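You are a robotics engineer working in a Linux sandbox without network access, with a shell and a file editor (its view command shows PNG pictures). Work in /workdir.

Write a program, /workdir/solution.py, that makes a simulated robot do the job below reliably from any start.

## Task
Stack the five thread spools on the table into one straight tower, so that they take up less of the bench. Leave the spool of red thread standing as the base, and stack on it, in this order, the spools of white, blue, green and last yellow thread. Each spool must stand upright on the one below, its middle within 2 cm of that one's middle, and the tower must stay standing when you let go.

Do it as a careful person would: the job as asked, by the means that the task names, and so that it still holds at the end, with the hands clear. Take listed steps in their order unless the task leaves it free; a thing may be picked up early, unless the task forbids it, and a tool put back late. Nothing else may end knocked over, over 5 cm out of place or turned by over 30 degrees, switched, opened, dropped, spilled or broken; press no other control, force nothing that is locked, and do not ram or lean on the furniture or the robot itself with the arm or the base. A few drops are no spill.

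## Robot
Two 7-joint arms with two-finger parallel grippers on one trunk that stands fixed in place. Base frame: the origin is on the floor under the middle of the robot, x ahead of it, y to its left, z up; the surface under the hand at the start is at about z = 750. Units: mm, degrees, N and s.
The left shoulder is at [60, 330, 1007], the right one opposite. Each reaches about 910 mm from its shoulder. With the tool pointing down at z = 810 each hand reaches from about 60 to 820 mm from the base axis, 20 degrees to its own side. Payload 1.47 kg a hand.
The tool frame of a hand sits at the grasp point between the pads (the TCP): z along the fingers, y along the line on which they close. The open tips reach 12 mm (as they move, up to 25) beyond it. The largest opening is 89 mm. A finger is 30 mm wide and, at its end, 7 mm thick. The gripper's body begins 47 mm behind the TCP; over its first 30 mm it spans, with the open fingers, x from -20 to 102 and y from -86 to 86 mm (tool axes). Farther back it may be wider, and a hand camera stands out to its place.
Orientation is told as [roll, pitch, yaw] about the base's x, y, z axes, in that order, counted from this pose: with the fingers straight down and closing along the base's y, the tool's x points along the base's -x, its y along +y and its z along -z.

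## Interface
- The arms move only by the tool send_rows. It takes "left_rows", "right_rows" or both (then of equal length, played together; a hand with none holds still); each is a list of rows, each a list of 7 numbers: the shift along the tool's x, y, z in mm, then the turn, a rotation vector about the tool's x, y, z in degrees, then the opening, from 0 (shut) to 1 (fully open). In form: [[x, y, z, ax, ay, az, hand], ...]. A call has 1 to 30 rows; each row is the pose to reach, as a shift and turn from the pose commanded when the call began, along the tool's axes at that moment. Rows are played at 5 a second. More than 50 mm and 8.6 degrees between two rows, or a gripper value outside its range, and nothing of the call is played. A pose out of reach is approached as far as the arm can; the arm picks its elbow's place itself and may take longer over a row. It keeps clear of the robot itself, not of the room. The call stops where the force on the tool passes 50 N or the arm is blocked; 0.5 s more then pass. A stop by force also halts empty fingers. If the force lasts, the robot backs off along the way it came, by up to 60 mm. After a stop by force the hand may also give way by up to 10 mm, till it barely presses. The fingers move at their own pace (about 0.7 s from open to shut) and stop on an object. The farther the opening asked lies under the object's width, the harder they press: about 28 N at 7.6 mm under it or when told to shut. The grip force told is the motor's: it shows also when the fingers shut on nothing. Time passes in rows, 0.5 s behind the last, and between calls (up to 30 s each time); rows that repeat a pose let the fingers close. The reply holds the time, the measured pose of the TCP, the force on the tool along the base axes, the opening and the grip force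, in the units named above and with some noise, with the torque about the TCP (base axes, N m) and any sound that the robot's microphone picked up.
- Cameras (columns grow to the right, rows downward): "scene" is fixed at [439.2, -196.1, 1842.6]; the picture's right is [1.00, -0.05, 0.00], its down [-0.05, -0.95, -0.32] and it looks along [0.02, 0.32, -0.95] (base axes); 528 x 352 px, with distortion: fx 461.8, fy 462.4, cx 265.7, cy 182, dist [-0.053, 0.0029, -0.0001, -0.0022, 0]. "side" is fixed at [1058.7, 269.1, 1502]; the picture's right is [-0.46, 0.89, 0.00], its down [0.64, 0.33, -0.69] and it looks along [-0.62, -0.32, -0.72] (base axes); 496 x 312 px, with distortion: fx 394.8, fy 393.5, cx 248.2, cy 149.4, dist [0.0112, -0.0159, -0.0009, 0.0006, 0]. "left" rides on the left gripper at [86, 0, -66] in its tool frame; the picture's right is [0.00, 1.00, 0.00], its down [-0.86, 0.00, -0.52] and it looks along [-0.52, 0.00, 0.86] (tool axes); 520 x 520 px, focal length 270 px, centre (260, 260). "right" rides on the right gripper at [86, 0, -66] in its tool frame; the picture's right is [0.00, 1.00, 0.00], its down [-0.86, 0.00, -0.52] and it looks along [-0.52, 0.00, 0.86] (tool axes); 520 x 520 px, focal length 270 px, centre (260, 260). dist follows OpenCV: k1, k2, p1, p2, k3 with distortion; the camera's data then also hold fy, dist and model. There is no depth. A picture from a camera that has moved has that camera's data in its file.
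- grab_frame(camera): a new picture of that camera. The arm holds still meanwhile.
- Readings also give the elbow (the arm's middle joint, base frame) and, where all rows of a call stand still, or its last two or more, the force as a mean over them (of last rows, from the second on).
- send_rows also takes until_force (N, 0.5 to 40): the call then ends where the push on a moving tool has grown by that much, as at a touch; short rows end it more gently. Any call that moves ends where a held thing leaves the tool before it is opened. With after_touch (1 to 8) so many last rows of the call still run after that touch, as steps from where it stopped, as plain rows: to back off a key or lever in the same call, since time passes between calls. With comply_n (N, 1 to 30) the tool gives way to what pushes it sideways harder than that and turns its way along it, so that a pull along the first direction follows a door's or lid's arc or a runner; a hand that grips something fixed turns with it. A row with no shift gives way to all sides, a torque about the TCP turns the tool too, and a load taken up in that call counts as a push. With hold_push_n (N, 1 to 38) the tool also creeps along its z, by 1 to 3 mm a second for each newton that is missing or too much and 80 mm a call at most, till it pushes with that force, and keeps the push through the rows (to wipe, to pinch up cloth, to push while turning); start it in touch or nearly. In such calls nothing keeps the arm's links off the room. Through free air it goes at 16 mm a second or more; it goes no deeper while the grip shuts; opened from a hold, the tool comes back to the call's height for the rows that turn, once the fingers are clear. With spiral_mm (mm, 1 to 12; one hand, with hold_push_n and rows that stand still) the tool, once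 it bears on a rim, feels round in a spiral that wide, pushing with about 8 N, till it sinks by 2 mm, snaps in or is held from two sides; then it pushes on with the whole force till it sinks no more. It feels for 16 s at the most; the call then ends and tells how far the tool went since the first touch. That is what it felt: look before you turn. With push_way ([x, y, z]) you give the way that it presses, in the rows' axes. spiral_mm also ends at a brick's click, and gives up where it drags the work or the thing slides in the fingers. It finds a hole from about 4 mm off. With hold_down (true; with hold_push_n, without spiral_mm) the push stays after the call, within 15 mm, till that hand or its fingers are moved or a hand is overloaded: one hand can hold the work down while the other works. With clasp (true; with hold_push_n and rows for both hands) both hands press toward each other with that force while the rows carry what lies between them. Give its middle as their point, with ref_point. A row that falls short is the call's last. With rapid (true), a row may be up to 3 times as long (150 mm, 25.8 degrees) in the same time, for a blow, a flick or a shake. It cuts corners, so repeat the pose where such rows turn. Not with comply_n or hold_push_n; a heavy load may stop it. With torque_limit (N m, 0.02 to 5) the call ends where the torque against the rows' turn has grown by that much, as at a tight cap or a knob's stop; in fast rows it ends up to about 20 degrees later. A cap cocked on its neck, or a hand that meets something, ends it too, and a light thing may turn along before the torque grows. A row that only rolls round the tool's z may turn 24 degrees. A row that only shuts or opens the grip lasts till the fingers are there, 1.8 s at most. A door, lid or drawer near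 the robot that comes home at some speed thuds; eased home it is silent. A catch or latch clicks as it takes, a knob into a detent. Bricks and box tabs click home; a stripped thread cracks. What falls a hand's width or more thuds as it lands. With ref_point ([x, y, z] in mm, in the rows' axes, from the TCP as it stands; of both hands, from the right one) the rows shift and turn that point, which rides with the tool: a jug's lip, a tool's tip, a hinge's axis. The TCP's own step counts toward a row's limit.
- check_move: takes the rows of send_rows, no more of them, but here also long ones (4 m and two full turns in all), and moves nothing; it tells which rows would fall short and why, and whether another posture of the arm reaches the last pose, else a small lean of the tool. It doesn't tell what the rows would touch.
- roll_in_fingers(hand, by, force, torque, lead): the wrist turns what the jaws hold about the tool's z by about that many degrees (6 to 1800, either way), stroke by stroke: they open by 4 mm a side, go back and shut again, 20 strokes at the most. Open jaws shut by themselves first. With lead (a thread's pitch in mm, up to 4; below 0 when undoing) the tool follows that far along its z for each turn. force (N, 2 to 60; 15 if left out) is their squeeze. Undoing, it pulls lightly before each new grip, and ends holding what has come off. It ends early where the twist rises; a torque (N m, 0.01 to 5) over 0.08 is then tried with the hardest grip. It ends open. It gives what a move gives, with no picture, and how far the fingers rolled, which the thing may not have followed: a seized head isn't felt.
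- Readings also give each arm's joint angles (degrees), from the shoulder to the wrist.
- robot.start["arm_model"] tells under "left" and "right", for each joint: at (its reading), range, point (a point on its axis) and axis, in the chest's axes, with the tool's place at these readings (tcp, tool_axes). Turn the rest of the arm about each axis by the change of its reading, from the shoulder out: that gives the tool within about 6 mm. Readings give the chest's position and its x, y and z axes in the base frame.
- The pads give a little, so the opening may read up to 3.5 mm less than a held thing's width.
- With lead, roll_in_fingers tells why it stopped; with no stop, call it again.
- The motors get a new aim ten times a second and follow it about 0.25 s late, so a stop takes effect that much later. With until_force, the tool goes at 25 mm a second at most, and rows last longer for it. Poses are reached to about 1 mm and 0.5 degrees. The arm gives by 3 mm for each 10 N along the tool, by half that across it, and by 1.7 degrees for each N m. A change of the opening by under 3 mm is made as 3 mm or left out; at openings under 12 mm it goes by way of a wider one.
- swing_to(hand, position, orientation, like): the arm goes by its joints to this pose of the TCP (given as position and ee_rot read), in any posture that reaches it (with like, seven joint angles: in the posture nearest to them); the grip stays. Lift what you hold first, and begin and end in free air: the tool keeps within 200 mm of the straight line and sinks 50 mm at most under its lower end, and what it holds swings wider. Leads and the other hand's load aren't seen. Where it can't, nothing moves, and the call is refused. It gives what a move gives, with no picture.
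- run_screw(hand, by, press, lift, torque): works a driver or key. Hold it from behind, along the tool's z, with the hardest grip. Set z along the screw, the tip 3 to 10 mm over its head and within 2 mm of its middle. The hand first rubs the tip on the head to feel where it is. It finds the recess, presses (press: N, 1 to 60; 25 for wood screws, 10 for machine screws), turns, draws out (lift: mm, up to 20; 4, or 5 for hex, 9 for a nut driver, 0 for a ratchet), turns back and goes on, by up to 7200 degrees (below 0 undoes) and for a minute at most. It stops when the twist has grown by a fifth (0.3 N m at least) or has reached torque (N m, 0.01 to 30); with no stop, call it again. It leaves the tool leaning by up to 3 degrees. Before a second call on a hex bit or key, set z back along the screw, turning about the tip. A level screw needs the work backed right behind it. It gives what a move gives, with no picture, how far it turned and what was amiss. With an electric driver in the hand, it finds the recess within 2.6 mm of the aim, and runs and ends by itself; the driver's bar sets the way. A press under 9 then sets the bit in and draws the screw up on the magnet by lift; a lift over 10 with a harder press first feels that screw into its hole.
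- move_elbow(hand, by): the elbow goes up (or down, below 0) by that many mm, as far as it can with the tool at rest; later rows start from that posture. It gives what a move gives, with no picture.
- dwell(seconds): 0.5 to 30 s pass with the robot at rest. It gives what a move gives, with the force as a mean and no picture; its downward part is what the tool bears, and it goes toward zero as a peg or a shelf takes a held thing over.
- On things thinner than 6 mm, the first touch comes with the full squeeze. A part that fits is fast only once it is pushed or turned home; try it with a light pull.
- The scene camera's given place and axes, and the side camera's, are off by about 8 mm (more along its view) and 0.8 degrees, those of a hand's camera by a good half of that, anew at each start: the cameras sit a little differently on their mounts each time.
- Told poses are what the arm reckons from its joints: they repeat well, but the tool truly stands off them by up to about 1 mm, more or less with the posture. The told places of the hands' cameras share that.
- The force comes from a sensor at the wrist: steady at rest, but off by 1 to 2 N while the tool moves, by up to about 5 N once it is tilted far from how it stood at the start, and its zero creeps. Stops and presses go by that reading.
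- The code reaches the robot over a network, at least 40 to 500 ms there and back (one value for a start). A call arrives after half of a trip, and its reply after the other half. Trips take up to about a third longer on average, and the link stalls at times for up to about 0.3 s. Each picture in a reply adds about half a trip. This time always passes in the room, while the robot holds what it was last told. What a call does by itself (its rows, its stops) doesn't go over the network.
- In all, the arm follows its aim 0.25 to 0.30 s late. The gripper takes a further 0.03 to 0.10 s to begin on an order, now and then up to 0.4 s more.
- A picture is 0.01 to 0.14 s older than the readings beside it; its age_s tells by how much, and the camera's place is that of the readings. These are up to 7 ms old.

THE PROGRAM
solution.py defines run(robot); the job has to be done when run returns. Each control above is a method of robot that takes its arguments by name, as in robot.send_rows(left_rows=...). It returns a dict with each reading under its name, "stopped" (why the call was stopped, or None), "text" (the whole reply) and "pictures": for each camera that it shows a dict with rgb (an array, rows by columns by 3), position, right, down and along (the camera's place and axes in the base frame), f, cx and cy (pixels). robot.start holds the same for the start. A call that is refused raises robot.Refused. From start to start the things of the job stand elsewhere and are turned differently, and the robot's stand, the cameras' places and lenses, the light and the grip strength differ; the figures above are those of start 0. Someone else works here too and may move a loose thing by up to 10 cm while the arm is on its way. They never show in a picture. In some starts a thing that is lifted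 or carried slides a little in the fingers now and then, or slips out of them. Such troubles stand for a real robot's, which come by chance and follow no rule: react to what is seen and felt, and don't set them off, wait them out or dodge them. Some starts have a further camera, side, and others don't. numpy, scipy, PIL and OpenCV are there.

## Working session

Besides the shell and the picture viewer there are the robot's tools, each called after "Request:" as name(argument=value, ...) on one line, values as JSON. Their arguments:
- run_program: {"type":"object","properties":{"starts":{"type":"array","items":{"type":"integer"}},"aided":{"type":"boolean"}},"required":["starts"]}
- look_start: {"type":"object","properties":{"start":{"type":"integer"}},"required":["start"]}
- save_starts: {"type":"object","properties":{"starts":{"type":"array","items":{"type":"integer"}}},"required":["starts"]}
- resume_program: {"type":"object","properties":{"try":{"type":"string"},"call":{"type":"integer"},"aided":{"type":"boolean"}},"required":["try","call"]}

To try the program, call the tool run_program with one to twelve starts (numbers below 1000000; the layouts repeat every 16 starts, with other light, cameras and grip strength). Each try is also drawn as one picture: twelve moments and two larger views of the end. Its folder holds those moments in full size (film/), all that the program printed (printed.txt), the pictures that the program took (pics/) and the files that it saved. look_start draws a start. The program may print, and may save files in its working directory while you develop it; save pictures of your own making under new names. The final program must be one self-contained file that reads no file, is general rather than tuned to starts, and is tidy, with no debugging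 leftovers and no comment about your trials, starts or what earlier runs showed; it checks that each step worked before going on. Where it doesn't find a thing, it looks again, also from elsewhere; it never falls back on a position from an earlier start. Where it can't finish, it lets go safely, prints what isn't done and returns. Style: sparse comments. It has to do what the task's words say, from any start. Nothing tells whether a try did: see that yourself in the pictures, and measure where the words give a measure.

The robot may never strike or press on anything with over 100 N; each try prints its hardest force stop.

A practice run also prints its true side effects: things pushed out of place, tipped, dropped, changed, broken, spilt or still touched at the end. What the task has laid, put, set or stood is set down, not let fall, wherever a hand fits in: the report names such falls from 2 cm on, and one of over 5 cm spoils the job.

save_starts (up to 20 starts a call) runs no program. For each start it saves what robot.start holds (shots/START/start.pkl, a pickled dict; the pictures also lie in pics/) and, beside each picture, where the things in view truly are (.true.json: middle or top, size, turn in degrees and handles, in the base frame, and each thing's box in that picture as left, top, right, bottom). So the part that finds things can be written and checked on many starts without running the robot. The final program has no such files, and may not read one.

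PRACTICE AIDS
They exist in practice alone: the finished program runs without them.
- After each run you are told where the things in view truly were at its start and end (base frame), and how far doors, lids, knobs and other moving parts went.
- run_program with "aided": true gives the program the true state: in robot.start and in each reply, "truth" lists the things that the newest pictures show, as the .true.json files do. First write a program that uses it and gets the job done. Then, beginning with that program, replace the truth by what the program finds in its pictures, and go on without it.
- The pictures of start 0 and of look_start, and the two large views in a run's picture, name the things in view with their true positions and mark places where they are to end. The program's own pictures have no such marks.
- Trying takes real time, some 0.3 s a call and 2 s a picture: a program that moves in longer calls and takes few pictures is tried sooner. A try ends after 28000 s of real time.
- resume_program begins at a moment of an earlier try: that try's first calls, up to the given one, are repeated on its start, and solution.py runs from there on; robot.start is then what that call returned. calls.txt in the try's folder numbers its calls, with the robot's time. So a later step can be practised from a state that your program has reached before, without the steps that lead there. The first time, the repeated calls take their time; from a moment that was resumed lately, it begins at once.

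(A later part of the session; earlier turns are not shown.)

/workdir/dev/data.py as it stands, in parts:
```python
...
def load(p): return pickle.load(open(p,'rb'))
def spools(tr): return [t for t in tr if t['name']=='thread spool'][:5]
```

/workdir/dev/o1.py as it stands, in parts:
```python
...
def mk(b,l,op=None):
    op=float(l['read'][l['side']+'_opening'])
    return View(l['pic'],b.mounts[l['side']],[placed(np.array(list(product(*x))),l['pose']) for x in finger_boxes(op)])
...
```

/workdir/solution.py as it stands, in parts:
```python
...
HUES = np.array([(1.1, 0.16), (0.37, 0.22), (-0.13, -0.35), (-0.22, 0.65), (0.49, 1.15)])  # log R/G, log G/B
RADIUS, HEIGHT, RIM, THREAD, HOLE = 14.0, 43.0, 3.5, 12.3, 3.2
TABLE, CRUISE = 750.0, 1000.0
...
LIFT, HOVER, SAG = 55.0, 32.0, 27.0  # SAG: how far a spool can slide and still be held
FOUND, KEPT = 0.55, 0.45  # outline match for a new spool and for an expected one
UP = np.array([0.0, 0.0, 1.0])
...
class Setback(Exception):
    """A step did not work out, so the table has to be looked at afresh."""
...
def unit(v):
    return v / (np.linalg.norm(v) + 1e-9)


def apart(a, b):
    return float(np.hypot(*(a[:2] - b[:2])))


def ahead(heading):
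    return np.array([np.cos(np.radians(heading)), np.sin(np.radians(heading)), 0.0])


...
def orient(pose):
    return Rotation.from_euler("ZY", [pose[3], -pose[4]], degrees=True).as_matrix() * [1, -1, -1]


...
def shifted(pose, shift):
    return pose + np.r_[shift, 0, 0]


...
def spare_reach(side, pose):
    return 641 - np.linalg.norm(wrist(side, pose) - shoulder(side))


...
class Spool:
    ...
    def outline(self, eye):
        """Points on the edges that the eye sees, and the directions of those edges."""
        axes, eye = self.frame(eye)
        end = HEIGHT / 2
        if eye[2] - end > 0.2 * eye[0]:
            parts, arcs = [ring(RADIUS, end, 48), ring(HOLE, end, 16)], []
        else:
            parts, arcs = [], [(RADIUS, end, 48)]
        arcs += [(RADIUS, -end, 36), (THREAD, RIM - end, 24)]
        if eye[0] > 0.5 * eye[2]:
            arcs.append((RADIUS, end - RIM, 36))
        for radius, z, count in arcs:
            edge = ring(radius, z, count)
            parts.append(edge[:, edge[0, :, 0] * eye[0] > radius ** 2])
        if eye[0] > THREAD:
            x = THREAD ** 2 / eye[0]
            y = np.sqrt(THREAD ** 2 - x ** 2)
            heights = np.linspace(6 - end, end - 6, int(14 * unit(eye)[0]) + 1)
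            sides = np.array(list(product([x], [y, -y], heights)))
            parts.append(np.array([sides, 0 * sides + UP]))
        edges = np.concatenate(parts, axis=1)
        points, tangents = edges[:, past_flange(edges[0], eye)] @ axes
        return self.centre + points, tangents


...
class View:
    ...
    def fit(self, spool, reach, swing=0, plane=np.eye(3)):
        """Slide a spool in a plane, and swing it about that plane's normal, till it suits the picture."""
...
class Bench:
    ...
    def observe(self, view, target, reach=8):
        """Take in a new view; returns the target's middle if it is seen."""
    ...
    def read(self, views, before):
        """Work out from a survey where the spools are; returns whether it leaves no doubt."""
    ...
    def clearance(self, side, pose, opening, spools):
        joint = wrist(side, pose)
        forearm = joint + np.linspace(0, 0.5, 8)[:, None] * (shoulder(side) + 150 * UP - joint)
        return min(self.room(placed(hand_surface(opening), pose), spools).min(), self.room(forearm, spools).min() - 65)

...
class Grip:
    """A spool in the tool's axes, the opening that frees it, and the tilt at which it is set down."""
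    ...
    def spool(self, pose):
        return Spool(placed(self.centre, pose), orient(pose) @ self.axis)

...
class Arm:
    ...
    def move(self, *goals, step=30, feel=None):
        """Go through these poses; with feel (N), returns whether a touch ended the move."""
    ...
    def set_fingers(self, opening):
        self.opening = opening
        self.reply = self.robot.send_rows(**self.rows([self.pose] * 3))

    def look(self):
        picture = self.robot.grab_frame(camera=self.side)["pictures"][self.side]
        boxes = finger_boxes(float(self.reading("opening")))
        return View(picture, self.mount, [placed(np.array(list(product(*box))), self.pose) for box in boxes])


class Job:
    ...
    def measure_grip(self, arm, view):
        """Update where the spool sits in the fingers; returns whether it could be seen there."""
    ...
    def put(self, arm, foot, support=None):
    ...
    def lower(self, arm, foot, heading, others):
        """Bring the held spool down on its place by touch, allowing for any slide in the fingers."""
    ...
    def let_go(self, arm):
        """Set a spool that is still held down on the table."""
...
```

```bash
cd /workdir; cat -n solution.py | sed -n 400,900p
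```

```text
   400	            seen = np.einsum("nij,nj->ni", axes, points - eyes) - mounts[hand, :3]
   401	            seen = Rotation.from_rotvec(mounts[hand, 3:], degrees=True).apply(seen)
   402	            miss = seen[:, :2] / seen[:, 2:] * focal[:, None] + middle - pixels
   403	            return np.r_[(miss / np.hypot(0.5, 0.4 * focal / seen[:, 2])[:, None]).ravel(),
   404	                         (mounts / [4, 4, 7, 0.4, 0.4, 0.4]).ravel()]
   405	
   406	        start = np.r_[self.mounts["left"], self.mounts["right"], tops[:, :2].ravel()]
   407	        values = least_squares(errors, start, loss="soft_l1", f_scale=1.5, ftol=1e-5).x
   408	        self.mounts["left"][:], self.mounts["right"][:] = values[:12].reshape(2, 6)
   409	        for spool, place in zip(self.landmarks, values[12:].reshape(-1, 2)):
   410	            spool.centre = np.r_[place, spool.centre[2]]
   411	
   412	    def observe(self, view, target, reach=8):
   413	        """Take in a new view; returns the target's middle if it is seen."""
   414	        seen = {spool: self.sight(spool, view, reach if spool is target else 6, KEPT if spool is target else FOUND)
   415	                for spool in self.exposed()}
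   416	        self.adjust(self.others())
   417	        if not seen.get(target):
   418	            return None
   419	        target.axis = seen[target].axis
   420	        return view.locate(target.sightings[-1][1], target.top[2]) - target.rise
   421	
   422	    def discover(self, views, places, axes, known):
   423	        """New spools that several views agree on."""
   424	        found = []
   425	        for view in views:
   426	            for spool in view.scan(places, axes):
   427	                if all(apart(spool.centre, other.centre) > 22 for other in known + found):
   428	                    seen = [self.sight(spool, other, 18, FOUND) for other in views]
   429	                    if len(spool.sightings) >= 3:
   430	                        spool.centre = np.median([s.centre for s in seen if s], axis=0)
   431	                        found.append(spool)
   432	        self.adjust(found)
   433	
   434	        def still_there(spool):
   435	            later = views[views.index(spool.sightings[-1][0]) + 1:]
   436	            return not any(self.gone(spool, view, known + [s for s in found if s is not spool]) for view in later)
   437	
   438	        return list(filter(still_there, found))
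   439	
   440	    def rediscover_pile(self, views):
   441	        """What is left of the tower, with anything that has come to stand on it."""
   442	        pile = self.tower()
   443	        for level in range(min(len(pile), len(ORDER) - 1), 0, -1):
   444	            places = np.r_[pile[0].centre[:2], TABLE + HEIGHT * (level + 0.5)] + disc(120, 40)
   445	            for top in self.discover(views, places, [UP], []):
   446	                if level < len(pile):
   447	                    top.hues += pile[level].hues
   448	                move = (top.centre - pile[min(level, len(pile) - 1)].centre) * [1, 1, 0]
   449	                move *= np.linalg.norm(move) > RADIUS
   450	                return [Spool(spool.centre + move, hues=spool.hues) for spool in pile[:level]] + [top]
   451	        return []
   452	
   453	    def name(self, spools):
   454	        """Give each colour to the spool that suits it best; returns whether all five are beyond doubt."""
   455	        hues = [np.average([hue for hue, _ in s.hues], 0, [weight + 1e-6 for _, weight in s.hues]) for s in spools]
   456	        misfit = np.linalg.norm(np.reshape(hues, (-1, 1, 2)) - HUES, axis=2)
   457	        rows, colours = linear_sum_assignment(misfit ** 2)
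   458	        self.spools = {ORDER[colour]: spools[row] for row, colour in zip(rows, colours)}
   459	        return len(rows) == len(ORDER) and (misfit[rows].argmin(axis=1) == colours).all()
   460	
   461	    def read(self, views, before):
   462	        """Work out from a survey where the spools are; returns whether it leaves no doubt."""
   463	        self.spools = before
   464	        spools = self.rediscover_pile(views)
   465	        places = np.array(list(product(range(400, 1001, 40), range(-480, 481, 40), [TABLE])))
   466	        for axes in ([UP], [ahead(angle) for angle in range(0, 180, 15)]):
   467	            if len(spools) < len(ORDER):
   468	                spools += self.discover(views, places + Spool(UP, axes[0]).rise, axes, spools)
   469	        return self.name(spools)
   470	
   471	    def map_obstacles(self, views):
   472	        """Carve out the space through which at least two views see the table, or a spool."""
   473	        lowest = []
   474	        for view in views:
   475	            bare = view.bare | view.cover([spool.rims() for spool in self.others()])
   476	            height = np.full(self.CELLS.shape[:2], self.TALL)
   477	            for z in np.arange(self.TALL, -1, -self.CELL):
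   478	                height[view.sample(bare, self.CELLS + z * UP) > 0] = z
   479	            lowest.append(height)
   480	        height = ndimage.grey_opening(np.sort(lowest, axis=0)[1], size=2)
   481	
   482	        patches, _ = ndimage.label(ndimage.binary_opening(height == 0, iterations=2))
   483	        cells = np.argwhere(patches == np.bincount(patches[patches > 0], minlength=1).argmax())
   484	        top = cv2.fillConvexPoly(np.zeros(height.shape, np.uint8), cv2.convexHull(cells[:, ::-1].astype(np.int32)), 1)
   485	        near_side = np.arange(len(height))[:, None] < cells[:, 0].mean()
   486	        self.elbow_room = self.CELL * ndimage.distance_transform_edt((height == 0) & (top > 0))
   487	        height[near_side & (ndimage.distance_transform_edt(top) < 5)] = 0
   488	        solid = np.arange(0, self.TALL + 60, self.CELL) < height[:, :, None]
   489	        self.space = self.CELL * (ndimage.distance_transform_edt(~solid) - 0.5)
   490	
   491	    def room(self, points, spools):
   492	        """How far each point is from the mapped obstacles and from these spools."""
   493	        cells = (points - self.CORNER).T / self.CELL
   494	        mapped = ndimage.map_coordinates(self.space, cells, order=1, mode="nearest")
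   495	        return np.min([mapped] + [spool.distance(points) for spool in spools], axis=0)
   496	
   497	    def clearance(self, side, pose, opening, spools):
   498	        joint = wrist(side, pose)
   499	        forearm = joint + np.linspace(0, 0.5, 8)[:, None] * (shoulder(side) + 150 * UP - joint)
   500	        return min(self.room(placed(hand_surface(opening), pose), spools).min(), self.room(forearm, spools).min() - 65)
   501	
   502	    def free_spots(self, spool):
   503	        """A few clear places on the table, between the two arms, to set a spool down on."""
   504	        merit = np.minimum(self.elbow_room, 90)
   505	        for other in self.others(spool):
   506	            gap = np.linalg.norm((self.CELLS - other.centre)[..., :2], axis=2)
   507	            merit = np.minimum(merit, gap - (60 if other in self.tower() else 10))
   508	        merit = np.where(merit > 35, merit, -np.inf) - 0.2 * np.linalg.norm(self.CELLS - [640, 0, TABLE], axis=2)
   509	        spots = []
   510	        while len(spots) < 3 and np.isfinite(merit.max()):
   511	            spots.append(self.CELLS[np.unravel_index(merit.argmax(), merit.shape)])
   512	            merit[np.linalg.norm(self.CELLS - spots[-1], axis=2) < 70] = -np.inf
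   513	        return spots
   514	
   515	
   516	# Planning
   517	
   518	@dataclass
   519	class Grip:
   520	    """A spool in the tool's axes, the opening that frees it, and the tilt at which it is set down."""
   521	    centre: np.ndarray
   522	    axis: np.ndarray
   523	    opening: float
   524	    tilt: float
   525	
   526	    def spool(self, pose):
   527	        return Spool(placed(self.centre, pose), orient(pose) @ self.axis)
   528	
   529	    def pose(self, foot, heading):
   530	        pose = np.r_[0, 0, 0, heading, self.tilt]
   531	        spool = self.spool(pose)
   532	        return shifted(pose, foot + spool.rise - spool.centre)
   533	
   534	
   535	@dataclass
   536	class Move:
   537	    merit: float
   538	    side: str
   539	    spool: Spool
   540	    grasp: np.ndarray
   541	    grip: Grip
   542	    foot: np.ndarray = None
   543	    support: Spool = None
   544	
   545	
   546	def tip_depth(tilt):
   547	    return 24 * np.cos(np.radians(tilt)) + 15 * abs(np.sin(np.radians(tilt)))
   548	
   549	
   550	def grasps(side, spool):
   551	    """Ways to take a spool, as (cost, pose, opening, tilt at which to set it down)."""
   552	    out = outward(side, spool.centre)
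   553	    if spool.standing:
   554	        for tilt, turn in product((0, 10, 20, 30, 40, 48), range(-120, 121, 15)):
   555	            yield 0.25 * tilt, np.r_[spool.centre + 12.5 * UP, out + turn, tilt], 44, tilt
   556	        return
   557	    for quarter in range(4):
   558	        heading = out + (bearing(spool.axis) + 90 * quarter - out + 180) % 360 - 180
   559	        if abs(heading - out) > 150:
   560	            continue
   561	        for tilt in (0, 20, 40):  # only to carry it to where there is room
   562	            point = np.r_[spool.centre[:2], TABLE + 3 + tip_depth(tilt)]
   563	            yield 14 + 0.1 * tilt, np.r_[point, heading, tilt], 56 if quarter % 2 else 40, tilt
   564	        for tilt in () if quarter % 2 else (-30, 60):  # by the end that a quarter turn brings to the top
   565	            end = -np.sign(tilt)
   566	            point = np.r_[spool.centre[:2], TABLE + 3 + tip_depth(tilt)] + 18 * end * ahead(heading)
   567	            yield 0, np.r_[point, heading, tilt], 40, tilt + 90 * end
   568	
   569	
   570	class Planner:
   571	    def __init__(self, bench):
   572	        self.bench = bench
   573	        self.troubles = []
   574	
   575	    def rate(self, side, pose, opening, spools):
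   576	        if min(spare_reach(side, pose), spare_reach(side, shifted(pose, LIFT * UP))) < 0:
   577	            return -np.inf
   578	        room = self.bench.clearance(side, pose, opening, spools)
   579	        if room < 2:
   580	            return -np.inf
   581	        tried = sum(s == side and apart(p, pose) < 25 and np.hypot(*(p - pose)[3:]) < 25 for s, p in self.troubles)
   582	        return min(room, 20) + min(room, 10) - 0.04 * abs(pose[3] - outward(side, pose)) - 12 * tried
   583	
   584	    def picks(self, spool, others):
   585	        picks = []
   586	        for side in SIDES:
   587	            for cost, pose, opening, tilt in grasps(side, spool):
   588	                merit = self.rate(side, pose, opening, others)
   589	                if merit > -np.inf:
   590	                    axes = orient(pose)
   591	                    grip = Grip((spool.centre - pose[:3]) @ axes, spool.axis @ axes, opening, tilt)
   592	                    picks.append(Move(merit - cost, side, spool, pose, grip))
   593	        return ranked(picks)
   594	
   595	    def release(self, side, grip, foot, others):
   596	        """The merit and pose of the best way to set a held spool down."""
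   597	        others = [spool for spool in others if apart(spool.centre, foot) > RADIUS]
   598	        poses = [grip.pose(foot, outward(side, foot) + turn) for turn in range(-120, 121, 15)]
   599	        return max(((self.rate(side, pose, grip.opening, others), pose) for pose in poses), key=lambda t: t[0])
   600	
   601	    def moves(self, spool, others, feet, support=None):
   602	        moves, releases = [], {}
   603	        for pick, foot in product(self.picks(spool, others), feet):
   604	            key = pick.side, pick.grip.tilt, pick.grip.opening, tuple(foot)
   605	            if key not in releases:
   606	                releases[key] = self.release(pick.side, pick.grip, foot, others)[0]
   607	            if releases[key] > -np.inf:
   608	                merit = pick.merit - (30 - releases[key])
   609	                moves.append(replace(pick, merit=merit, foot=foot, support=support))
   610	        return ranked(moves)
   611	
   612	    def aside(self, spool):
   613	        return self.moves(spool, self.bench.others(spool), self.bench.free_spots(spool))
   614	
   615	    def next_moves(self):
   616	        """Ways to take the next step, best first."""
   617	        bench = self.bench
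   618	        tower = bench.tower()
   619	        wanted = bench.spools.get(ORDER[len(tower)])
   620	        if not wanted:
   621	            raise Stuck(f"the {ORDER[len(tower)]} spool is nowhere to be seen")
   622	        loose = [spool for spool in bench.exposed() if spool not in tower and spool is not wanted]
   623	        for spool in loose:
   624	            if spool.level > 0:
   625	                return self.aside(spool)
   626	
   627	        options = []
   628	        if tower and wanted.standing:
   629	            top, others = tower[-1], bench.others(wanted)
   630	            for spool in loose:  # clear away now what a taller tower would hem in
   631	                if apart(spool.centre, top.centre) < 150:
   632	                    later = best(self.picks(spool, bench.others(spool, wanted) + [Spool(top.centre + HEIGHT * UP)]))
   633	                    moves = self.aside(spool) if later < 16 else []
   634	                    if best(moves) > later + 4:
   635	                        return moves
   636	            options = self.moves(wanted, others, [top.top], top)
   637	            if best(options) < 18:
   638	                moves = self.aside(wanted)
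   639	                if moves:
   640	                    then = best(self.moves(Spool(moves[0].foot + wanted.rise), others, [top.top]))
   641	                    options += [replace(move, merit=min(move.merit, then) - 8) for move in moves if then > -np.inf]
   642	        else:
   643	            options = self.aside(wanted)
   644	        if best(options) < 4:
   645	            for spool in loose:
   646	                if apart(spool.centre, wanted.centre) < 75:
   647	                    options += [replace(move, merit=move.merit - 15) for move in self.aside(spool)]
   648	        return ranked(options)
   649	
   650	    def route(self, side, start, end, grip, others):
   651	        """The lowest clear way to carry a spool; it rises to the end's height only near the end."""
   652	        def margin(path):
   653	            margins = [0]
   654	            for pose in interpolate(path[0], path[1:], 20, 15):
   655	                rims = grip.spool(pose).rims()
   656	                load = np.vstack([rims, rims - SAG / 2 * UP, rims - SAG * UP])
   657	                margins += [spare_reach(side, pose) + 5, load[:, 2].min() - TABLE - 4,
   658	                            self.bench.room(load, others).min() - 7,
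   659	                            self.bench.clearance(side, pose, 28, others) - 15]
   660	            return min(margins)
   661	
   662	        routes = []
   663	        for z, stand_off in product(np.arange(start[2] + 40, self.bench.cruise() + 40, 20), (110, 180)):
   664	            near = end + (start - end) * min(1, stand_off / (apart(start, end) + 1e-6))
   665	            high = max(z, end[2])
   666	            corners = [at_height(start, z), at_height(near, z), at_height(near, high), at_height(end, high)]
   667	            path = [within_reach(side, pose) for pose in corners] + [end]
   668	            routes.append((margin(path), path))
   669	            if routes[-1][0] >= 0:
   670	                break
   671	        shortfall, path = max(routes, key=lambda t: t[0], default=(-np.inf, None))
   672	        return path if shortfall > -10 else None
   673	
   674	    def delivery(self, side, start, grip, foot, support, others):
   675	        """The way from start to a pose that shows the place, and the pose of release; None if there is none."""
   676	        merit, release = self.release(side, grip, foot, others)
   677	        hover = shifted(release, HOVER * UP - (36 if support else 0) * ahead(release[3]))
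   678	        path = merit > -np.inf and self.route(side, start, hover, grip, others)
   679	        return (path, release) if path else None
   680	
   681	
   682	def ranked(moves):
   683	    return sorted(moves, key=lambda move: -move.merit)
   684	
   685	
   686	def best(moves):
   687	    return max((move.merit for move in moves), default=-np.inf)
   688	
   689	
   690	# Acting
   691	
   692	class Arm:
   693	    def __init__(self, robot, side, mount):
   694	        self.robot, self.side, self.mount = robot, side, mount
   695	        self.reply = robot.start
   696	        self.opening = FULL_OPENING
   697	        self.grip = self.load = None
   698	        self.parked = False
   699	        self.pose = np.zeros(5)
   700	        self.sync()
   701	
   702	    def reading(self, name):
   703	        return np.array(self.reply[f"{self.side}_{name}"])
   704	
   705	    def sync(self):
   706	        axes = Rotation.from_euler("xyz", self.reading("ee_rot"), degrees=True).as_matrix() @ FLIP
   707	        heading = self.pose[3] + (bearing(axes[:, 1]) + 270 - self.pose[3]) % 360 - 180
   708	        self.pose = np.r_[self.reading("position"), heading, np.degrees(np.arctan2(axes[2, 0], -axes[2, 2]))]
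   709	
   710	    def rows(self, path):
   711	        axes = orient(self.pose)
   712	        rows = [np.r_[(pose - self.pose)[:3] @ axes, Rotation.from_matrix(axes.T @ orient(pose)).as_rotvec(degrees=True),
   713	                      self.opening / FULL_OPENING].tolist() for pose in path]
   714	        return {f"{self.side}_rows": rows}
   715	
   716	    def holds(self):
   717	        return 20 < self.reading("opening") < self.grip.opening - 5
   718	
   719	    def swing(self, pose):
   720	        """Go through free air into the posture that leaves the joints most room; returns whether it went."""
   721	        sign, out = SIDES[self.side], outward(self.side, pose)
   722	        angles = Rotation.from_matrix(orient(pose) @ FLIP).as_euler("xyz", degrees=True)
   723	        like = np.array([-sign * out, 20, 0, 100, 0, 60 - pose[4], sign * (pose[3] - out)])
   724	        try:
   725	            self.reply = self.robot.swing_to(hand=self.side, position=pose[:3].tolist(),
   726	                                             orientation=angles.tolist(), like=like.tolist())
   727	        except self.robot.Refused:
   728	            return False
   729	        self.pose, self.parked = pose, False
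   730	        if self.reply["stopped"] or np.linalg.norm(self.reading("position") - pose[:3]) > 5:
   731	            self.sync()
   732	            return False
   733	        return True
   734	
   735	    def can_follow(self, goals):
   736	        path = interpolate(self.pose, goals, 250, 45)
   737	        return f"{self.side} hand would fall short" not in self.robot.check_move(**self.rows(path))
   738	
   739	    def move(self, *goals, step=30, feel=None):
   740	        """Go through these poses; with feel (N), returns whether a touch ended the move."""
   741	        path = interpolate(self.pose, goals, step) + [goals[-1]]
   742	        for first in range(0, len(path), 30):
   743	            part = path[first:first + 30]
   744	            self.reply = self.robot.send_rows(**self.rows(part), **({"until_force": feel} if feel else {}))
   745	            self.pose, stopped = part[-1], self.reply["stopped"]
   746	            short = first + 30 >= len(path) and np.linalg.norm(self.reading("position") - self.pose[:3]) > 4
   747	            if stopped or short:
   748	                self.sync()
   749	            if self.grip and not self.holds():
   750	                self.grip = self.load = None
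   751	                raise Setback("the spool slipped out of the fingers")
   752	            if stopped and feel:
   753	                return True
   754	            if stopped or short:
   755	                raise Setback(f"the {self.side} arm did not get where it was sent")
   756	        return False
   757	
   758	    def set_fingers(self, opening):
   759	        self.opening = opening
   760	        self.reply = self.robot.send_rows(**self.rows([self.pose] * 3))
   761	
   762	    def look(self):
   763	        picture = self.robot.grab_frame(camera=self.side)["pictures"][self.side]
   764	        boxes = finger_boxes(float(self.reading("opening")))
   765	        return View(picture, self.mount, [placed(np.array(list(product(*box))), self.pose) for box in boxes])
   766	
   767	
   768	class Job:
   769	    def __init__(self, robot):
   770	        self.bench = Bench()
   771	        self.planner = Planner(self.bench)
   772	        self.arms = {side: Arm(robot, side, self.bench.mounts[side]) for side in SIDES}
   773	
   774	    def rise(self, arm):
   775	        if arm.pose[2] < self.bench.cruise() - 5:
   776	            arm.move(*climb(arm.side, arm.pose, self.bench.cruise()))
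   777	
   778	    def park(self, arm):
   779	        if not arm.parked:
   780	            self.rise(arm)
   781	            arm.parked = arm.swing(mirrored(PARK, arm.side))
   782	
   783	    def take_turn(self, side):
   784	        for arm in self.arms.values():
   785	            if arm.side != side:
   786	                self.park(arm)
   787	        self.rise(self.arms[side])
   788	        return self.arms[side]
   789	
   790	    def survey(self):
   791	        views, before, z = [], self.bench.spools, self.bench.cruise()
   792	        for poses in SURVEYS:
   793	            for side in sorted(SIDES, key=lambda side: self.arms[side].parked):
   794	                arm = self.take_turn(side)
   795	                if arm.opening != FULL_OPENING:
   796	                    arm.set_fingers(FULL_OPENING)
   797	                for pose in poses:
   798	                    if arm.swing(within_reach(side, at_height(mirrored(pose, side), max(pose[2], z)))):
   799	                        views.append(arm.look())
   800	            if self.bench.read(views, before):
   801	                break
   802	        if len(views) < 3:
   803	            raise Stuck("the hands cannot get a view of the table")
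   804	        self.bench.map_obstacles(views)
   805	
   806	    def approach(self, moves):
   807	        """Bring a hand over the spool of the first move that the arm can carry out."""
   808	        for move in moves[:40]:
   809	            side, others = move.side, self.bench.others(move.spool)
   810	            way_up = climb(side, move.grasp, self.bench.cruise())
   811	            if min(self.bench.clearance(side, pose, move.grip.opening, others) for pose in way_up) < 5:
   812	                continue
   813	            delivery = self.planner.delivery(side, move.grasp, move.grip, move.foot, move.support, others)
   814	            if not delivery:
   815	                continue
   816	            arm, (path, release) = self.take_turn(side), delivery
   817	            if arm.swing(way_up[-1]) and arm.can_follow([move.grasp, *path, release, shifted(release, LIFT * UP)]):
   818	                return move
   819	            self.planner.troubles.append((side, move.grasp))
   820	        raise Stuck("the next spool cannot be reached without risk")
   821	
   822	    def pick(self, move):
   823	        bench, arm, spool = self.bench, self.arms[move.side], move.spool
   824	        names = dict(bench.spools)
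   825	        arm.set_fingers(move.grip.opening)
   826	        view = arm.look()
   827	        bench.observe(view, spool)
   828	        if any(bench.gone(s, view, bench.others(s)) for s in bench.exposed()):
   829	            raise Setback("a spool is no longer where it was")
   830	
   831	        above = shifted(move.grasp, LIFT * UP)
   832	        arm.move(*climb(arm.side, above, bench.cruise())[::-1], above)
   833	        centre = bench.observe(arm.look(), spool)
   834	        bench.name(bench.others())
   835	        if centre is None or bench.spools != names:
   836	            raise Setback("the spool is not the one expected under the hand")
   837	        grasp = move.grasp.copy()
   838	        if not spool.standing:
   839	            grasp[3] += (bearing(spool.axis) - grasp[3] + 45) % 90 - 45
   840	        grasp[:3] = centre - orient(grasp) @ move.grip.centre
   841	        arm.move(shifted(grasp, LIFT * UP))
   842	        if arm.move(grasp, step=5, feel=5) and arm.pose[2] > grasp[2] + 3:
   843	            raise Setback("the fingers met something on the way down")
   844	        score, seen = arm.look().fit(Spool(centre, spool.axis), 6)
   845	        if score < KEPT or apart(seen.centre, centre) > 5:
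   846	            raise Setback("the spool is not between the fingers")
   847	
   848	        arm.set_fingers(0)
   849	        arm.grip, arm.load = move.grip, spool
   850	        if not arm.holds():
   851	            arm.grip = arm.load = None
   852	            arm.set_fingers(move.grip.opening)
   853	            raise Setback("the fingers did not close on the spool")
   854	
   855	    def measure_grip(self, arm, view):
   856	        """Update where the spool sits in the fingers; returns whether it could be seen there."""
   857	        axes, held = orient(arm.pose), arm.grip.spool(arm.pose)
   858	        plane = axes.T[[2, 0, 1]]
   859	        score, seen = view.fit(held, 4, 10, plane)
   860	        if score < 0.7:
   861	            score, seen = max((score, seen), view.fit(Spool(held.centre - 10 * UP, held.axis), 26, 40, plane),
   862	                              key=lambda t: t[0])
   863	        if score < KEPT:
   864	            return False
   865	        swung = np.degrees(np.arcsin(np.cross(held.axis, seen.axis) @ axes[:, 1]))
   866	        arm.grip = replace(arm.grip, centre=(seen.centre - arm.pose[:3]) @ axes, axis=seen.axis @ axes,
   867	                           tilt=arm.grip.tilt - swung)
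   868	        return True
   869	
   870	    def put(self, arm, foot, support=None):
   871	        bench, spool = self.bench, arm.load
   872	        others = bench.others(spool)
   873	        delivery = self.planner.delivery(arm.side, arm.pose, arm.grip, foot, support, others)
   874	        if not delivery:
   875	            raise Setback("there is no clear way to carry the spool")
   876	        path, release = delivery
   877	        arm.move(*path, step=25)
   878	        view = arm.look()
   879	        self.measure_grip(arm, view)
   880	        if support:
   881	            centre = bench.observe(view, support)
   882	            if centre is None:
   883	                raise Setback("the top of the tower is not where it was")
   884	            lean = (bench.tower() or [support])[0].centre - centre
   885	            foot = centre + support.rise + np.clip(lean / 2, -1.5, 1.5) * [1, 1, 0]
   886	
   887	        self.lower(arm, foot, release[3], [s for s in others if apart(s.centre, foot) > RADIUS])
   888	        grip, arm.grip, arm.load = arm.grip, None, None
   889	        left = grip.spool(arm.pose)
   890	        left = Spool(foot + left.rise, UP if left.standing else unit(left.axis * [1, 1, 0]), spool.hues)
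   891	        bench.spools = {name: left if s is spool else s for name, s in bench.spools.items()}
   892	        arm.set_fingers(grip.opening)
   893	        arm.move(within_reach(arm.side, shifted(arm.pose, LIFT * UP)), step=14)
   894	        if bench.observe(arm.look(), left, 12) is None:
   895	            raise Setback("the spool did not stay where it was put")
   896	
   897	    def lower(self, arm, foot, heading, others):
   898	        """Bring the held spool down on its place by touch, allowing for any slide in the fingers."""
   899	        def aim():
   900	            pose = arm.grip.pose(foot, heading)
```

```bash
cd /workdir; cat -n solution.py | sed -n 896,1100p; cat dev/o3.py; cat dev/o1.py; cat dev/data.py
```

```text
   896	
   897	    def lower(self, arm, foot, heading, others):
   898	        """Bring the held spool down on its place by touch, allowing for any slide in the fingers."""
   899	        def aim():
   900	            pose = arm.grip.pose(foot, heading)
   901	            if spare_reach(arm.side, pose) < -6 or self.bench.clearance(arm.side, pose, arm.grip.opening, others) < 1:
   902	                raise Setback("the spool sits badly in the fingers")
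   903	            return pose
   904	
   905	        arm.move(shifted(aim(), HOVER * UP), step=12)
   906	        for _ in range(4):
   907	            self.measure_grip(arm, arm.look())
   908	            goal = aim()
   909	            arm.move(at_height(goal, max(arm.pose[2], goal[2] + 8)), step=8)
   910	            touched = (arm.move(shifted(goal, 5 * UP), step=3, feel=2.5)
   911	                       or arm.move(shifted(goal, -5 * UP), step=1, feel=2))
   912	            self.measure_grip(arm, arm.look())
   913	            miss = aim() - arm.pose
   914	            if touched and np.hypot(*miss[:2]) < 3.5 and abs(miss[2]) < 3.5 and abs(miss[4]) < 7:
   915	                return
   916	            arm.move(shifted(arm.pose, 10 * UP), step=5)
   917	        raise Setback("the spool did not come to rest on its place")
   918	
   919	    def let_go(self, arm):
   920	        """Set a spool that is still held down on the table."""
   921	        for spot in self.bench.free_spots(arm.load):
   922	            try:
   923	                return self.put(arm, spot)
   924	            except Setback:
   925	                if not arm.grip:
   926	                    return
   927	        arm.move(at_height(arm.pose, TABLE + 20), step=3, feel=2.5)
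   928	        opening, arm.grip, arm.load = arm.grip.opening, None, None
   929	        arm.set_fingers(opening)
   930	
   931	    def step(self):
   932	        """Carry one spool, or check the finished tower; returns whether the job is done."""
   933	        tower = self.bench.tower()
   934	        if len(tower) == len(ORDER):
   935	            arm = next(arm for arm in self.arms.values() if not arm.parked)
   936	            self.rise(arm)
   937	            if self.bench.observe(arm.look(), tower[-1]) is None and len(tower[-1].sightings) < 3:
   938	                raise Setback("the finished tower could not be confirmed")
   939	            return len(self.bench.tower()) == len(ORDER)
   940	        move = self.approach(self.planner.next_moves())
   941	        self.pick(move)
   942	        self.put(self.arms[move.side], move.foot, move.support)
   943	        return False
   944	
   945	    def stack(self):
   946	        known = False
   947	        for _ in range(24):
   948	            try:
   949	                if not known:
   950	                    self.survey()
   951	                    known = True
   952	                if self.step():
   953	                    return
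   954	            except Setback as setback:
   955	                print(f"Looking again: {setback}.")
   956	                known = False
   957	                for arm in self.arms.values():
   958	                    self.planner.troubles.append((arm.side, arm.pose))
   959	                    if arm.grip:
   960	                        self.let_go(arm)
   961	        raise Stuck("too many steps went wrong")
   962	
   963	    def finish(self):
   964	        for arm in self.arms.values():
   965	            for action in (self.let_go, self.park) if arm.grip else (self.park,):
   966	                try:
   967	                    action(arm)
   968	                except (Setback, arm.robot.Refused) as trouble:
   969	                    print(f"While clearing the {arm.side} hand: {trouble}.")
   970	
   971	
   972	def run(robot):
   973	    job = Job(robot)
   974	    try:
   975	        job.stack()
   976	        print("The tower stands: " + ", ".join(ORDER) + ".")
   977	    except (Stuck, Setback, robot.Refused) as reason:
   978	        print(f"Not done, because {reason}. Not stacked: " + ", ".join(ORDER[len(job.bench.tower()):]) + ".")
   979	    finally:
   980	        job.finish()
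import sys,time; sys.path[:0]=['/workdir/dev','/workdir']
from o1 import *
np.set_printoptions(precision=1,suppress=True,linewidth=200)
M=pickle.load(open('/workdir/dev/mounts.pkl','rb'))
class A: pass
R=[]
for (p,side),m in M.items():
    b=Bench(); b.mounts[side][:]=m
    for i,l in enumerate(load(p)['log']):
        if l['side']!=side or l['tag'] not in('lifted','preplace','above','touch'): continue
        if l['read'][side+'_opening']<20: continue
        a=A(); a.pose=l['pose'].copy(); ax=orient(a.pose); a.grip=Grip(-12.5*UP@ax,UP@ax,44,a.pose[4])
        v=mk(b,l); t0=time.time(); ok=Job.measure_grip(None,a,v); dt=time.time()-t0
        T=spools(l['truth']); t=min(T,key=lambda t:np.linalg.norm(np.array(t['centre'])-a.pose[:3]+12.5*UP))
        s=a.grip.spool(a.pose); e=(s.centre-t['centre']-.3*UP); sc=v.match(s,np.zeros((1,3)))[0]
        e=np.r_[e@ahead(a.pose[3]),e@ahead(a.pose[3]+90),e[2]]
        R.append((*e,a.grip.tilt-a.pose[4],sc,dt))
        if not ok or np.abs(e).max()>2.2 or abs(R[-1][3])>3 or np.linalg.norm(s.centre-a.pose[:3])>17: print(p.split('/')[-2],i,l['tag'],'tilt',a.pose[4],ok,e,'dtilt',round(R[-1][3],1),'true',t['tilt'],round(sc,2),s.centre-a.pose[:3])
R=np.array(R); np.set_printoptions(precision=2); print(len(R)); print(np.percentile(R,[0,5,50,95,100],axis=0))
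import sys,time; sys.path[:0]=['/workdir/dev','/workdir']
from data import *; from solution import *
np.set_printoptions(precision=1,suppress=True,linewidth=200)
def mk(b,l,op=None):
    op=float(l['read'][l['side']+'_opening'])
    return View(l['pic'],b.mounts[l['side']],[placed(np.array(list(product(*x))),l['pose']) for x in finger_boxes(op)])
TO={'white':0,'red':1,'blue':2,'green':3,'yellow':4}
if __name__=='__main__':
  seen=set()
  for p in RUNS:
    k=int(p.split('start')[1].split('/')[0])
    if k in seen or (len(sys.argv)>1 and str(k) not in sys.argv[1:]): continue
    seen.add(k)
    L=load(p)['log']; b=Bench(); V=[mk(b,l) for l in L if l['tag']=='survey']; T=spools(L[0]['truth'])
    t0=time.time(); ok=b.read(V,{}); t1=time.time(); b.map_obstacles(V); t2=time.time()
    print(k,ok,f'{t1-t0:.1f} {t2-t1:.1f}',[(n,len(s.sightings),round(apart(s.centre,np.array(T[TO[n]]['centre'])),1)) for n,s in b.spools.items()])
    P=Planner(b)
    for step in range(10):
        if len(b.tower())==5: break
        t0=time.time(); M=P.next_moves()
        if not M: print('   NO MOVES'); break
        for i,m in enumerate(M[:40]):
            d=P.delivery(m.side,m.grasp,m.grip,m.foot,m.support,b.others(m.spool))
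            if d: break
        n=[n for n,s in b.spools.items() if s is m.spool][0]
        print(f'   {n:6} {m.side:5} #{i} merit {m.merit:.0f}',m.grasp,'->',d[1],'carry',round(d[0][0][2]),'' if m.support else 'ASIDE',f'{time.time()-t0:.1f}s')
        b.spools[n]=Spool(m.foot+m.spool.rise,hues=m.spool.hues)
import pickle,glob,numpy as np
RUNS=sorted(glob.glob('/workdir/runs/00[467]_start*/log.pkl'))
def load(p): return pickle.load(open(p,'rb'))
def spools(tr): return [t for t in tr if t['name']=='thread spool'][:5]
```

```bash
cd /workdir; cat dev/o4.py; cat dev/mlog.py; ls runs; ls runs/007_start8
```

```text
import sys,time; sys.path[:0]=['/workdir/dev','/workdir']
from o1 import *
M=pickle.load(open('/workdir/dev/mounts.pkl','rb'))
ims=[];ims2=[]
for r,i in(('004_start0',41),('007_start10',41),('006_start4',31),('007_start15',33),('007_start12',23),('007_start14',24),('007_start8',42),('007_start11',23)):
    p=f'/workdir/runs/{r}/log.pkl'; l=load(p)['log'][i]; side=l['side']; b=Bench(); b.mounts[side][:]=M[p,side]
    v=mk(b,l); T=spools(l['truth']); t=min(T,key=lambda t:np.linalg.norm(np.array(t['centre'])-l['pose'][:3]+12.5*UP))
    s=Spool(np.array(t['centre'])+.3*UP); pts,_=s.outline(v.eye); uv=v.project(pts)
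    g=((v.rgb/255.)**.55*255).astype(np.uint8)[240:420,190:330,::-1]; g=cv2.resize(g,None,fx=3.3,fy=3.3,interpolation=cv2.INTER_CUBIC)
    for u in uv: cv2.circle(g,tuple(((u-[190,240]+.5)*3.3).astype(int)),2,(0,255,0),-1)
    ims.append(g)
cv2.imwrite('/workdir/pics/a.png',np.vstack([np.hstack(ims[:4]),np.hstack(ims[4:])]))
import sys,cv2,numpy as np
sys.path.insert(0,'/workdir/dev')
from data import *
# usage: out ncols scale run:idx,idx ...
out=sys.argv[1]; n=int(sys.argv[2]); sc=float(sys.argv[3]); ims=[]
for a in sys.argv[4:]:
    r,ii=a.split(':'); L=load(f'/workdir/runs/{r}/log.pkl')['log']
    for i in ii.split(','):
        l=L[int(i)]; c=cv2.resize(l['pic']['rgb'][:,:,::-1].copy(),None,fx=sc,fy=sc,interpolation=cv2.INTER_AREA)
        cv2.putText(c,f"{r[4:]} {i} {l['tag']}",(5,15),0,.5,(0,255,255),1); ims.append(c)
while len(ims)%n: ims.append(ims[0]*0)
cv2.imwrite(out,np.vstack([np.hstack(ims[k:k+n]) for k in range(0,len(ims),n)]))
002_start4
003_start6
004_start0
004_start1
004_start2
004_start3
005_start0
006_start4
006_start5
006_start6
006_start7
006_start8
006_start9
007_start10
007_start11
007_start12
007_start13
007_start14
007_start15
007_start5
007_start8
calls.txt
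film
film.png
log.pkl
pics
printed.txt
solution.py
```

```bash
cd /workdir; cat > dev/o6.py <<'E'
import sys,time; sys.path[:0]=['/workdir/dev','/workdir']
from o1 import *
M=pickle.load(open('/workdir/dev/mounts.pkl','rb'))
ims=[]
for r,i in(('004_start0',41),('007_start10',41),('006_start4',31),('007_start15',33),('007_start12',23),('007_start14',24),('007_start8',42),('007_start11',23)):
    p=f'/workdir/runs/{r}/log.pkl'; l=load(p)['log'][i]
    g=((l['pic']['rgb']/255.)**.55*255).astype(np.uint8)[240:420,190:330,::-1]; g=cv2.resize(g,None,fx=3.3,fy=3.3,interpolation=cv2.INTER_CUBIC)
    cv2.putText(g,l['tag']+' %d'%l['pose'][4],(5,15),0,.5,(0,255,255),1)
    ims.append(g)
cv2.imwrite('/workdir/pics/a.png',np.vstack([np.hstack(ims[:4]),np.hstack(ims[4:])]))
E
python dev/o6.py
```

```text
(no output)
```

View /workdir/pics/a.png

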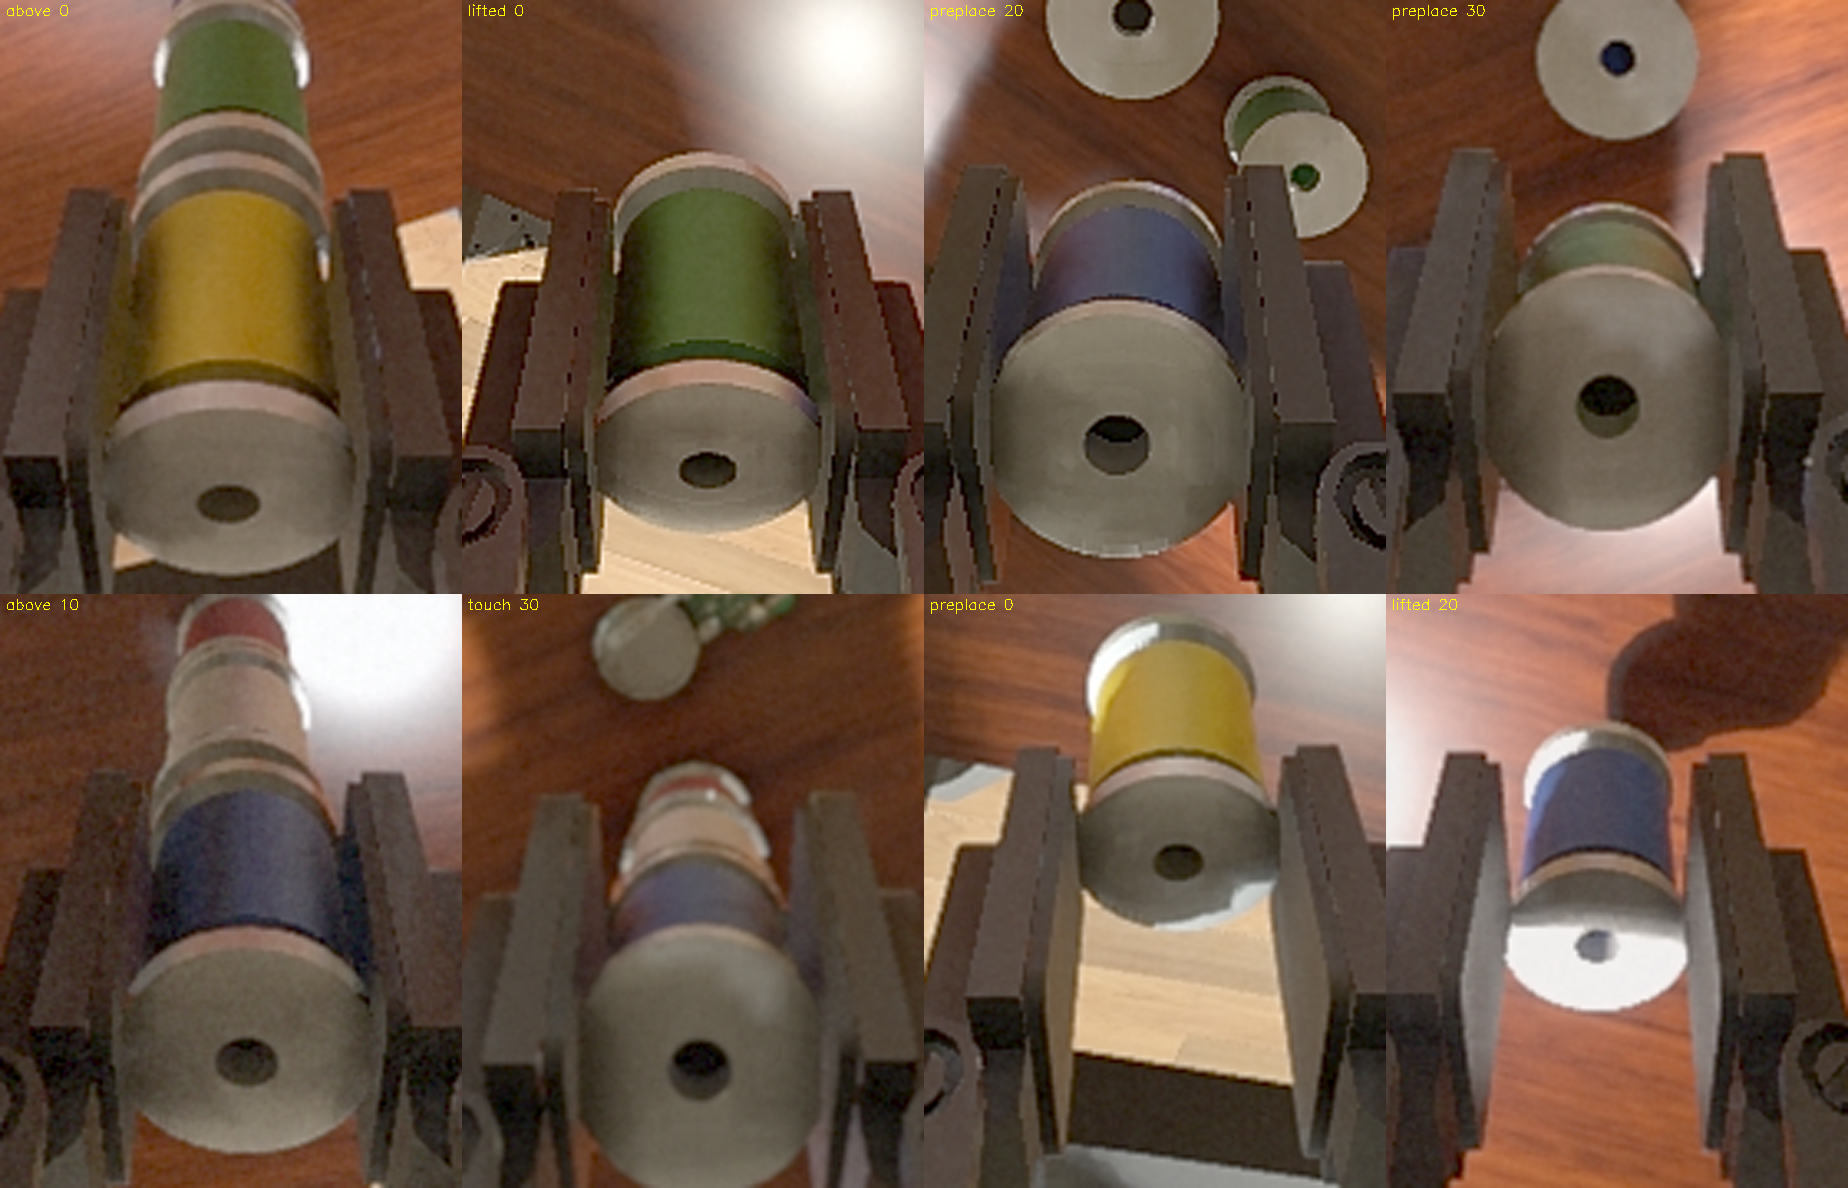

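```bash
cd /workdir; cp solution.py dev/solution_v1.py; python - <<'E'
import re
s=open('solution.py').read()
def rep(a,b):
    global s
    assert s.count(a)==1,(a,s.count(a))
    s=s.replace(a,b)
rep("RADIUS, HEIGHT, RIM, THREAD, HOLE = 14.0, 43.0, 3.5, 12.3, 3.2","RADIUS, HEIGHT, RIM, THREAD, HOLE = 14.0, 43.0, 3.4, 12.4, 3.1")
rep("arcs += [(RADIUS, -end, 36), (THREAD, RIM - end, 24)]","arcs += [(RADIUS, 1.5 - end, 36), (THREAD, 8 - end, 24)]")
rep("heights = np.linspace(6 - end, end - 6,","heights = np.linspace(9 - end, end - 9,")
rep('''        score, seen = arm.look().fit(Spool(centre, spool.axis), 6)
        if score < KEPT or apart(seen.centre, centre) > 5:
            raise Setback("the spool is not between the fingers")

        arm.set_fingers(0)
        arm.grip, arm.load = move.grip, spool
''','''        seen = bench.observe(arm.look(), spool)
        if seen is None or apart(seen, centre) > 5:
            raise Setback("the spool is not between the fingers")

        arm.set_fingers(0)
        arm.grip, arm.load = move.grip.holding(Spool(seen, spool.axis), arm.pose), spool
''')
rep('''    def pose(self, foot, heading):
        pose = np.r_[0, 0, 0, heading, self.tilt]
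''','''    def holding(self, spool, pose):
        """This grip with the spool where it was seen; the fingers keep it centred between them."""
        centre, axis = np.array([spool.centre - pose[:3], spool.axis]) @ orient(pose) * [1, 0, 1]
        return replace(self, centre=centre, axis=unit(axis) if abs(self.axis[1]) < 0.5 else self.axis)

    def pose(self, foot, heading):
        pose = np.r_[0, 0, 0, heading, self.tilt]
''')
a=s.index("    def measure_grip(self, arm, view):"); b=s.index("    def put(self")
s=s[:a]+'''    def follow_slide(self, arm, view):
        """Update the grip if the view shows that the spool has moved in the fingers."""
        axes, held = orient(arm.pose), arm.grip.spool(arm.pose)
        kept, held = view.fit(held, 1, 0, view.axes)
        score, seen = view.fit(Spool(held.centre - 10 * UP, held.axis), 28, 40, axes.T[[2, 0, 1]])
        if score > max(KEPT, kept + 0.12):
            swung = np.degrees(np.arcsin(np.cross(held.axis, seen.axis) @ axes[:, 1]))
            arm.grip = replace(arm.grip.holding(seen, arm.pose), tilt=arm.grip.tilt - swung)

'''+s[b:]
rep("        self.measure_grip(arm, view)\n","        self.follow_slide(arm, view)\n")
a=s.index("    def lower(self, arm"); b=s.index("    def let_go(self")
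s=s[:a]+'''    def lower(self, arm, foot, heading, others):
        """Bring the held spool down by touch, till it is seen to rest squarely on its place."""
        for lift in (HOVER, 12, 12, 12):
            goal = arm.grip.pose(foot, heading)
            if spare_reach(arm.side, goal) < -6 or self.bench.clearance(arm.side, goal, arm.grip.opening, others) < 1:
                raise Setback("the spool sits badly in the fingers")
            arm.move(shifted(goal, lift * UP), step=8)
            touched = arm.move(shifted(goal, -6 * UP), step=1.35, feel=2.5)
            view = arm.look()
            self.follow_slide(arm, view)
            held = arm.grip.spool(arm.pose)
            score, seen = view.fit(Spool(np.r_[held.centre[:2], (foot + held.rise)[2]], held.axis), 10)
            if touched and score > KEPT:
                if apart(seen.centre, foot) < 3 and abs(arm.grip.tilt - arm.pose[4]) < 6:
                    return
                arm.grip = arm.grip.holding(seen, arm.pose)
            arm.move(shifted(arm.pose, 12 * UP), step=5)
        raise Setback("the spool did not come to rest on its place")

'''+s[b:]
open('solution.py','w').write(s)
E
cat > dev/o3.py <<'E'
import sys,time; sys.path[:0]=['/workdir/dev','/workdir']
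from o1 import *
np.set_printoptions(precision=1,suppress=True,linewidth=200)
M=pickle.load(open('/workdir/dev/mounts.pkl','rb'))
class A: pass
R=[]
for (p,side),m in M.items():
    b=Bench(); b.mounts[side][:]=m
    for i,l in enumerate(load(p)['log']):
        if l['side']!=side or l['tag'] not in('lifted','preplace','above','touch'): continue
        if l['read'][side+'_opening']<20: continue
        a=A(); a.pose=l['pose'].copy(); ax=orient(a.pose); a.grip=g0=Grip(-12.5*UP@ax,UP@ax,44,a.pose[4])
        v=mk(b,l); t0=time.time(); Job.follow_slide(None,a,v); dt=time.time()-t0
        held=g0.spool(a.pose); kept,held=v.fit(held,1,0,v.axes); score,seen=v.fit(Spool(held.centre-10*UP,held.axis),28,40,ax.T[[2,0,1]])
        T=spools(l['truth']); t=min(T,key=lambda t:np.linalg.norm(np.array(t['centre'])-a.pose[:3]+12.5*UP))
        s=a.grip.spool(a.pose); e=(s.centre-t['centre']-.3*UP)
        e=np.r_[e@ahead(a.pose[3]),e@ahead(a.pose[3]+90),e[2]]
        R.append((*e,a.grip.tilt-a.pose[4],kept,score-kept,dt))
        if a.grip is not g0 or np.abs(e).max()>2.2 or score>kept+.07: print(p.split('/')[-2],i,l['tag'],'tilt',a.pose[4],a.grip is not g0,e,'dtilt',round(R[-1][3],1),'true',t['tilt'],round(kept,2),round(score,2),s.centre-a.pose[:3])
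R=np.array(R); np.set_printoptions(precision=2); print(len(R)); print(np.percentile(R,[0,5,50,95,100],axis=0))
E
python dev/o3.py
```

```text
004_start3 18 lifted tilt 20.0 False [ 0.6 -0.8  0.2] dtilt 0.0 true 0 0.59 0.68 [  0.    0.  -12.5]
004_start3 29 above tilt 20.0 False [0.  0.  1.4] dtilt 0.0 true 1 0.63 0.71 [  0.    0.  -12.5]
004_start3 30 touch tilt 20.0 False [0.  0.  0.4] dtilt 0.0 true 1 0.64 0.73 [  0.    0.  -12.5]
004_start3 38 above tilt 20.0 False [-0.9 -0.5 -0. ] dtilt 0.0 true 0 0.6 0.68 [  0.    0.  -12.5]
006_start7 39 lifted tilt 10.0 False [-0.8 -0.6  0.2] dtilt 0.0 true 0 0.68 0.75 [  0.    0.  -12.5]
007_start11 23 lifted tilt 20.0 True [-1.  -0.4 -0.9] dtilt -13.0 true 15 0.38 0.76 [ -5.9  -1.7 -46.6]
007_start13 24 touch tilt 20.0 False [-0.2 -1.   0. ] dtilt 0.0 true 0 0.58 0.66 [  0.    0.  -12.5]
007_start14 24 touch tilt 30.0 False [0.  0.  0.4] dtilt 0.0 true 0 0.62 0.72 [  0.    0.  -12.5]
007_start8 41 lifted tilt 0.0 True [0.5 0.5 0.6] dtilt 0.0 true 0 0.28 0.67 [  1.2   0.7 -38.1]
007_start8 42 preplace tilt 0.0 True [1. 1. 1.] dtilt 0.0 true 0 0.27 0.59 [  1.5   0.4 -37.7]
007_start8 43 above tilt 0.0 True [-3.3  0.3 -3.5] dtilt 2.0 true 0 0.26 0.6 [ -2.2  -0.6 -41.6]
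007_start8 44 touch tilt 0.0 True [2.9 0.3 2.8] dtilt 0.0 true 0 0.26 0.65 [  3.8   1.  -36.3]
217
[[ -3.29  -1.9   -3.49 -13.     0.26  -0.01   0.21]
 [ -0.93  -1.08  -0.8    0.     0.58  -0.     0.23]
 [  0.     0.     0.2    0.     0.66   0.01   0.27]
 [  0.8    0.97   0.6    0.     0.75   0.08   0.31]
 [  2.94   1.31   2.79   2.     0.86   0.39   0.33]]
```

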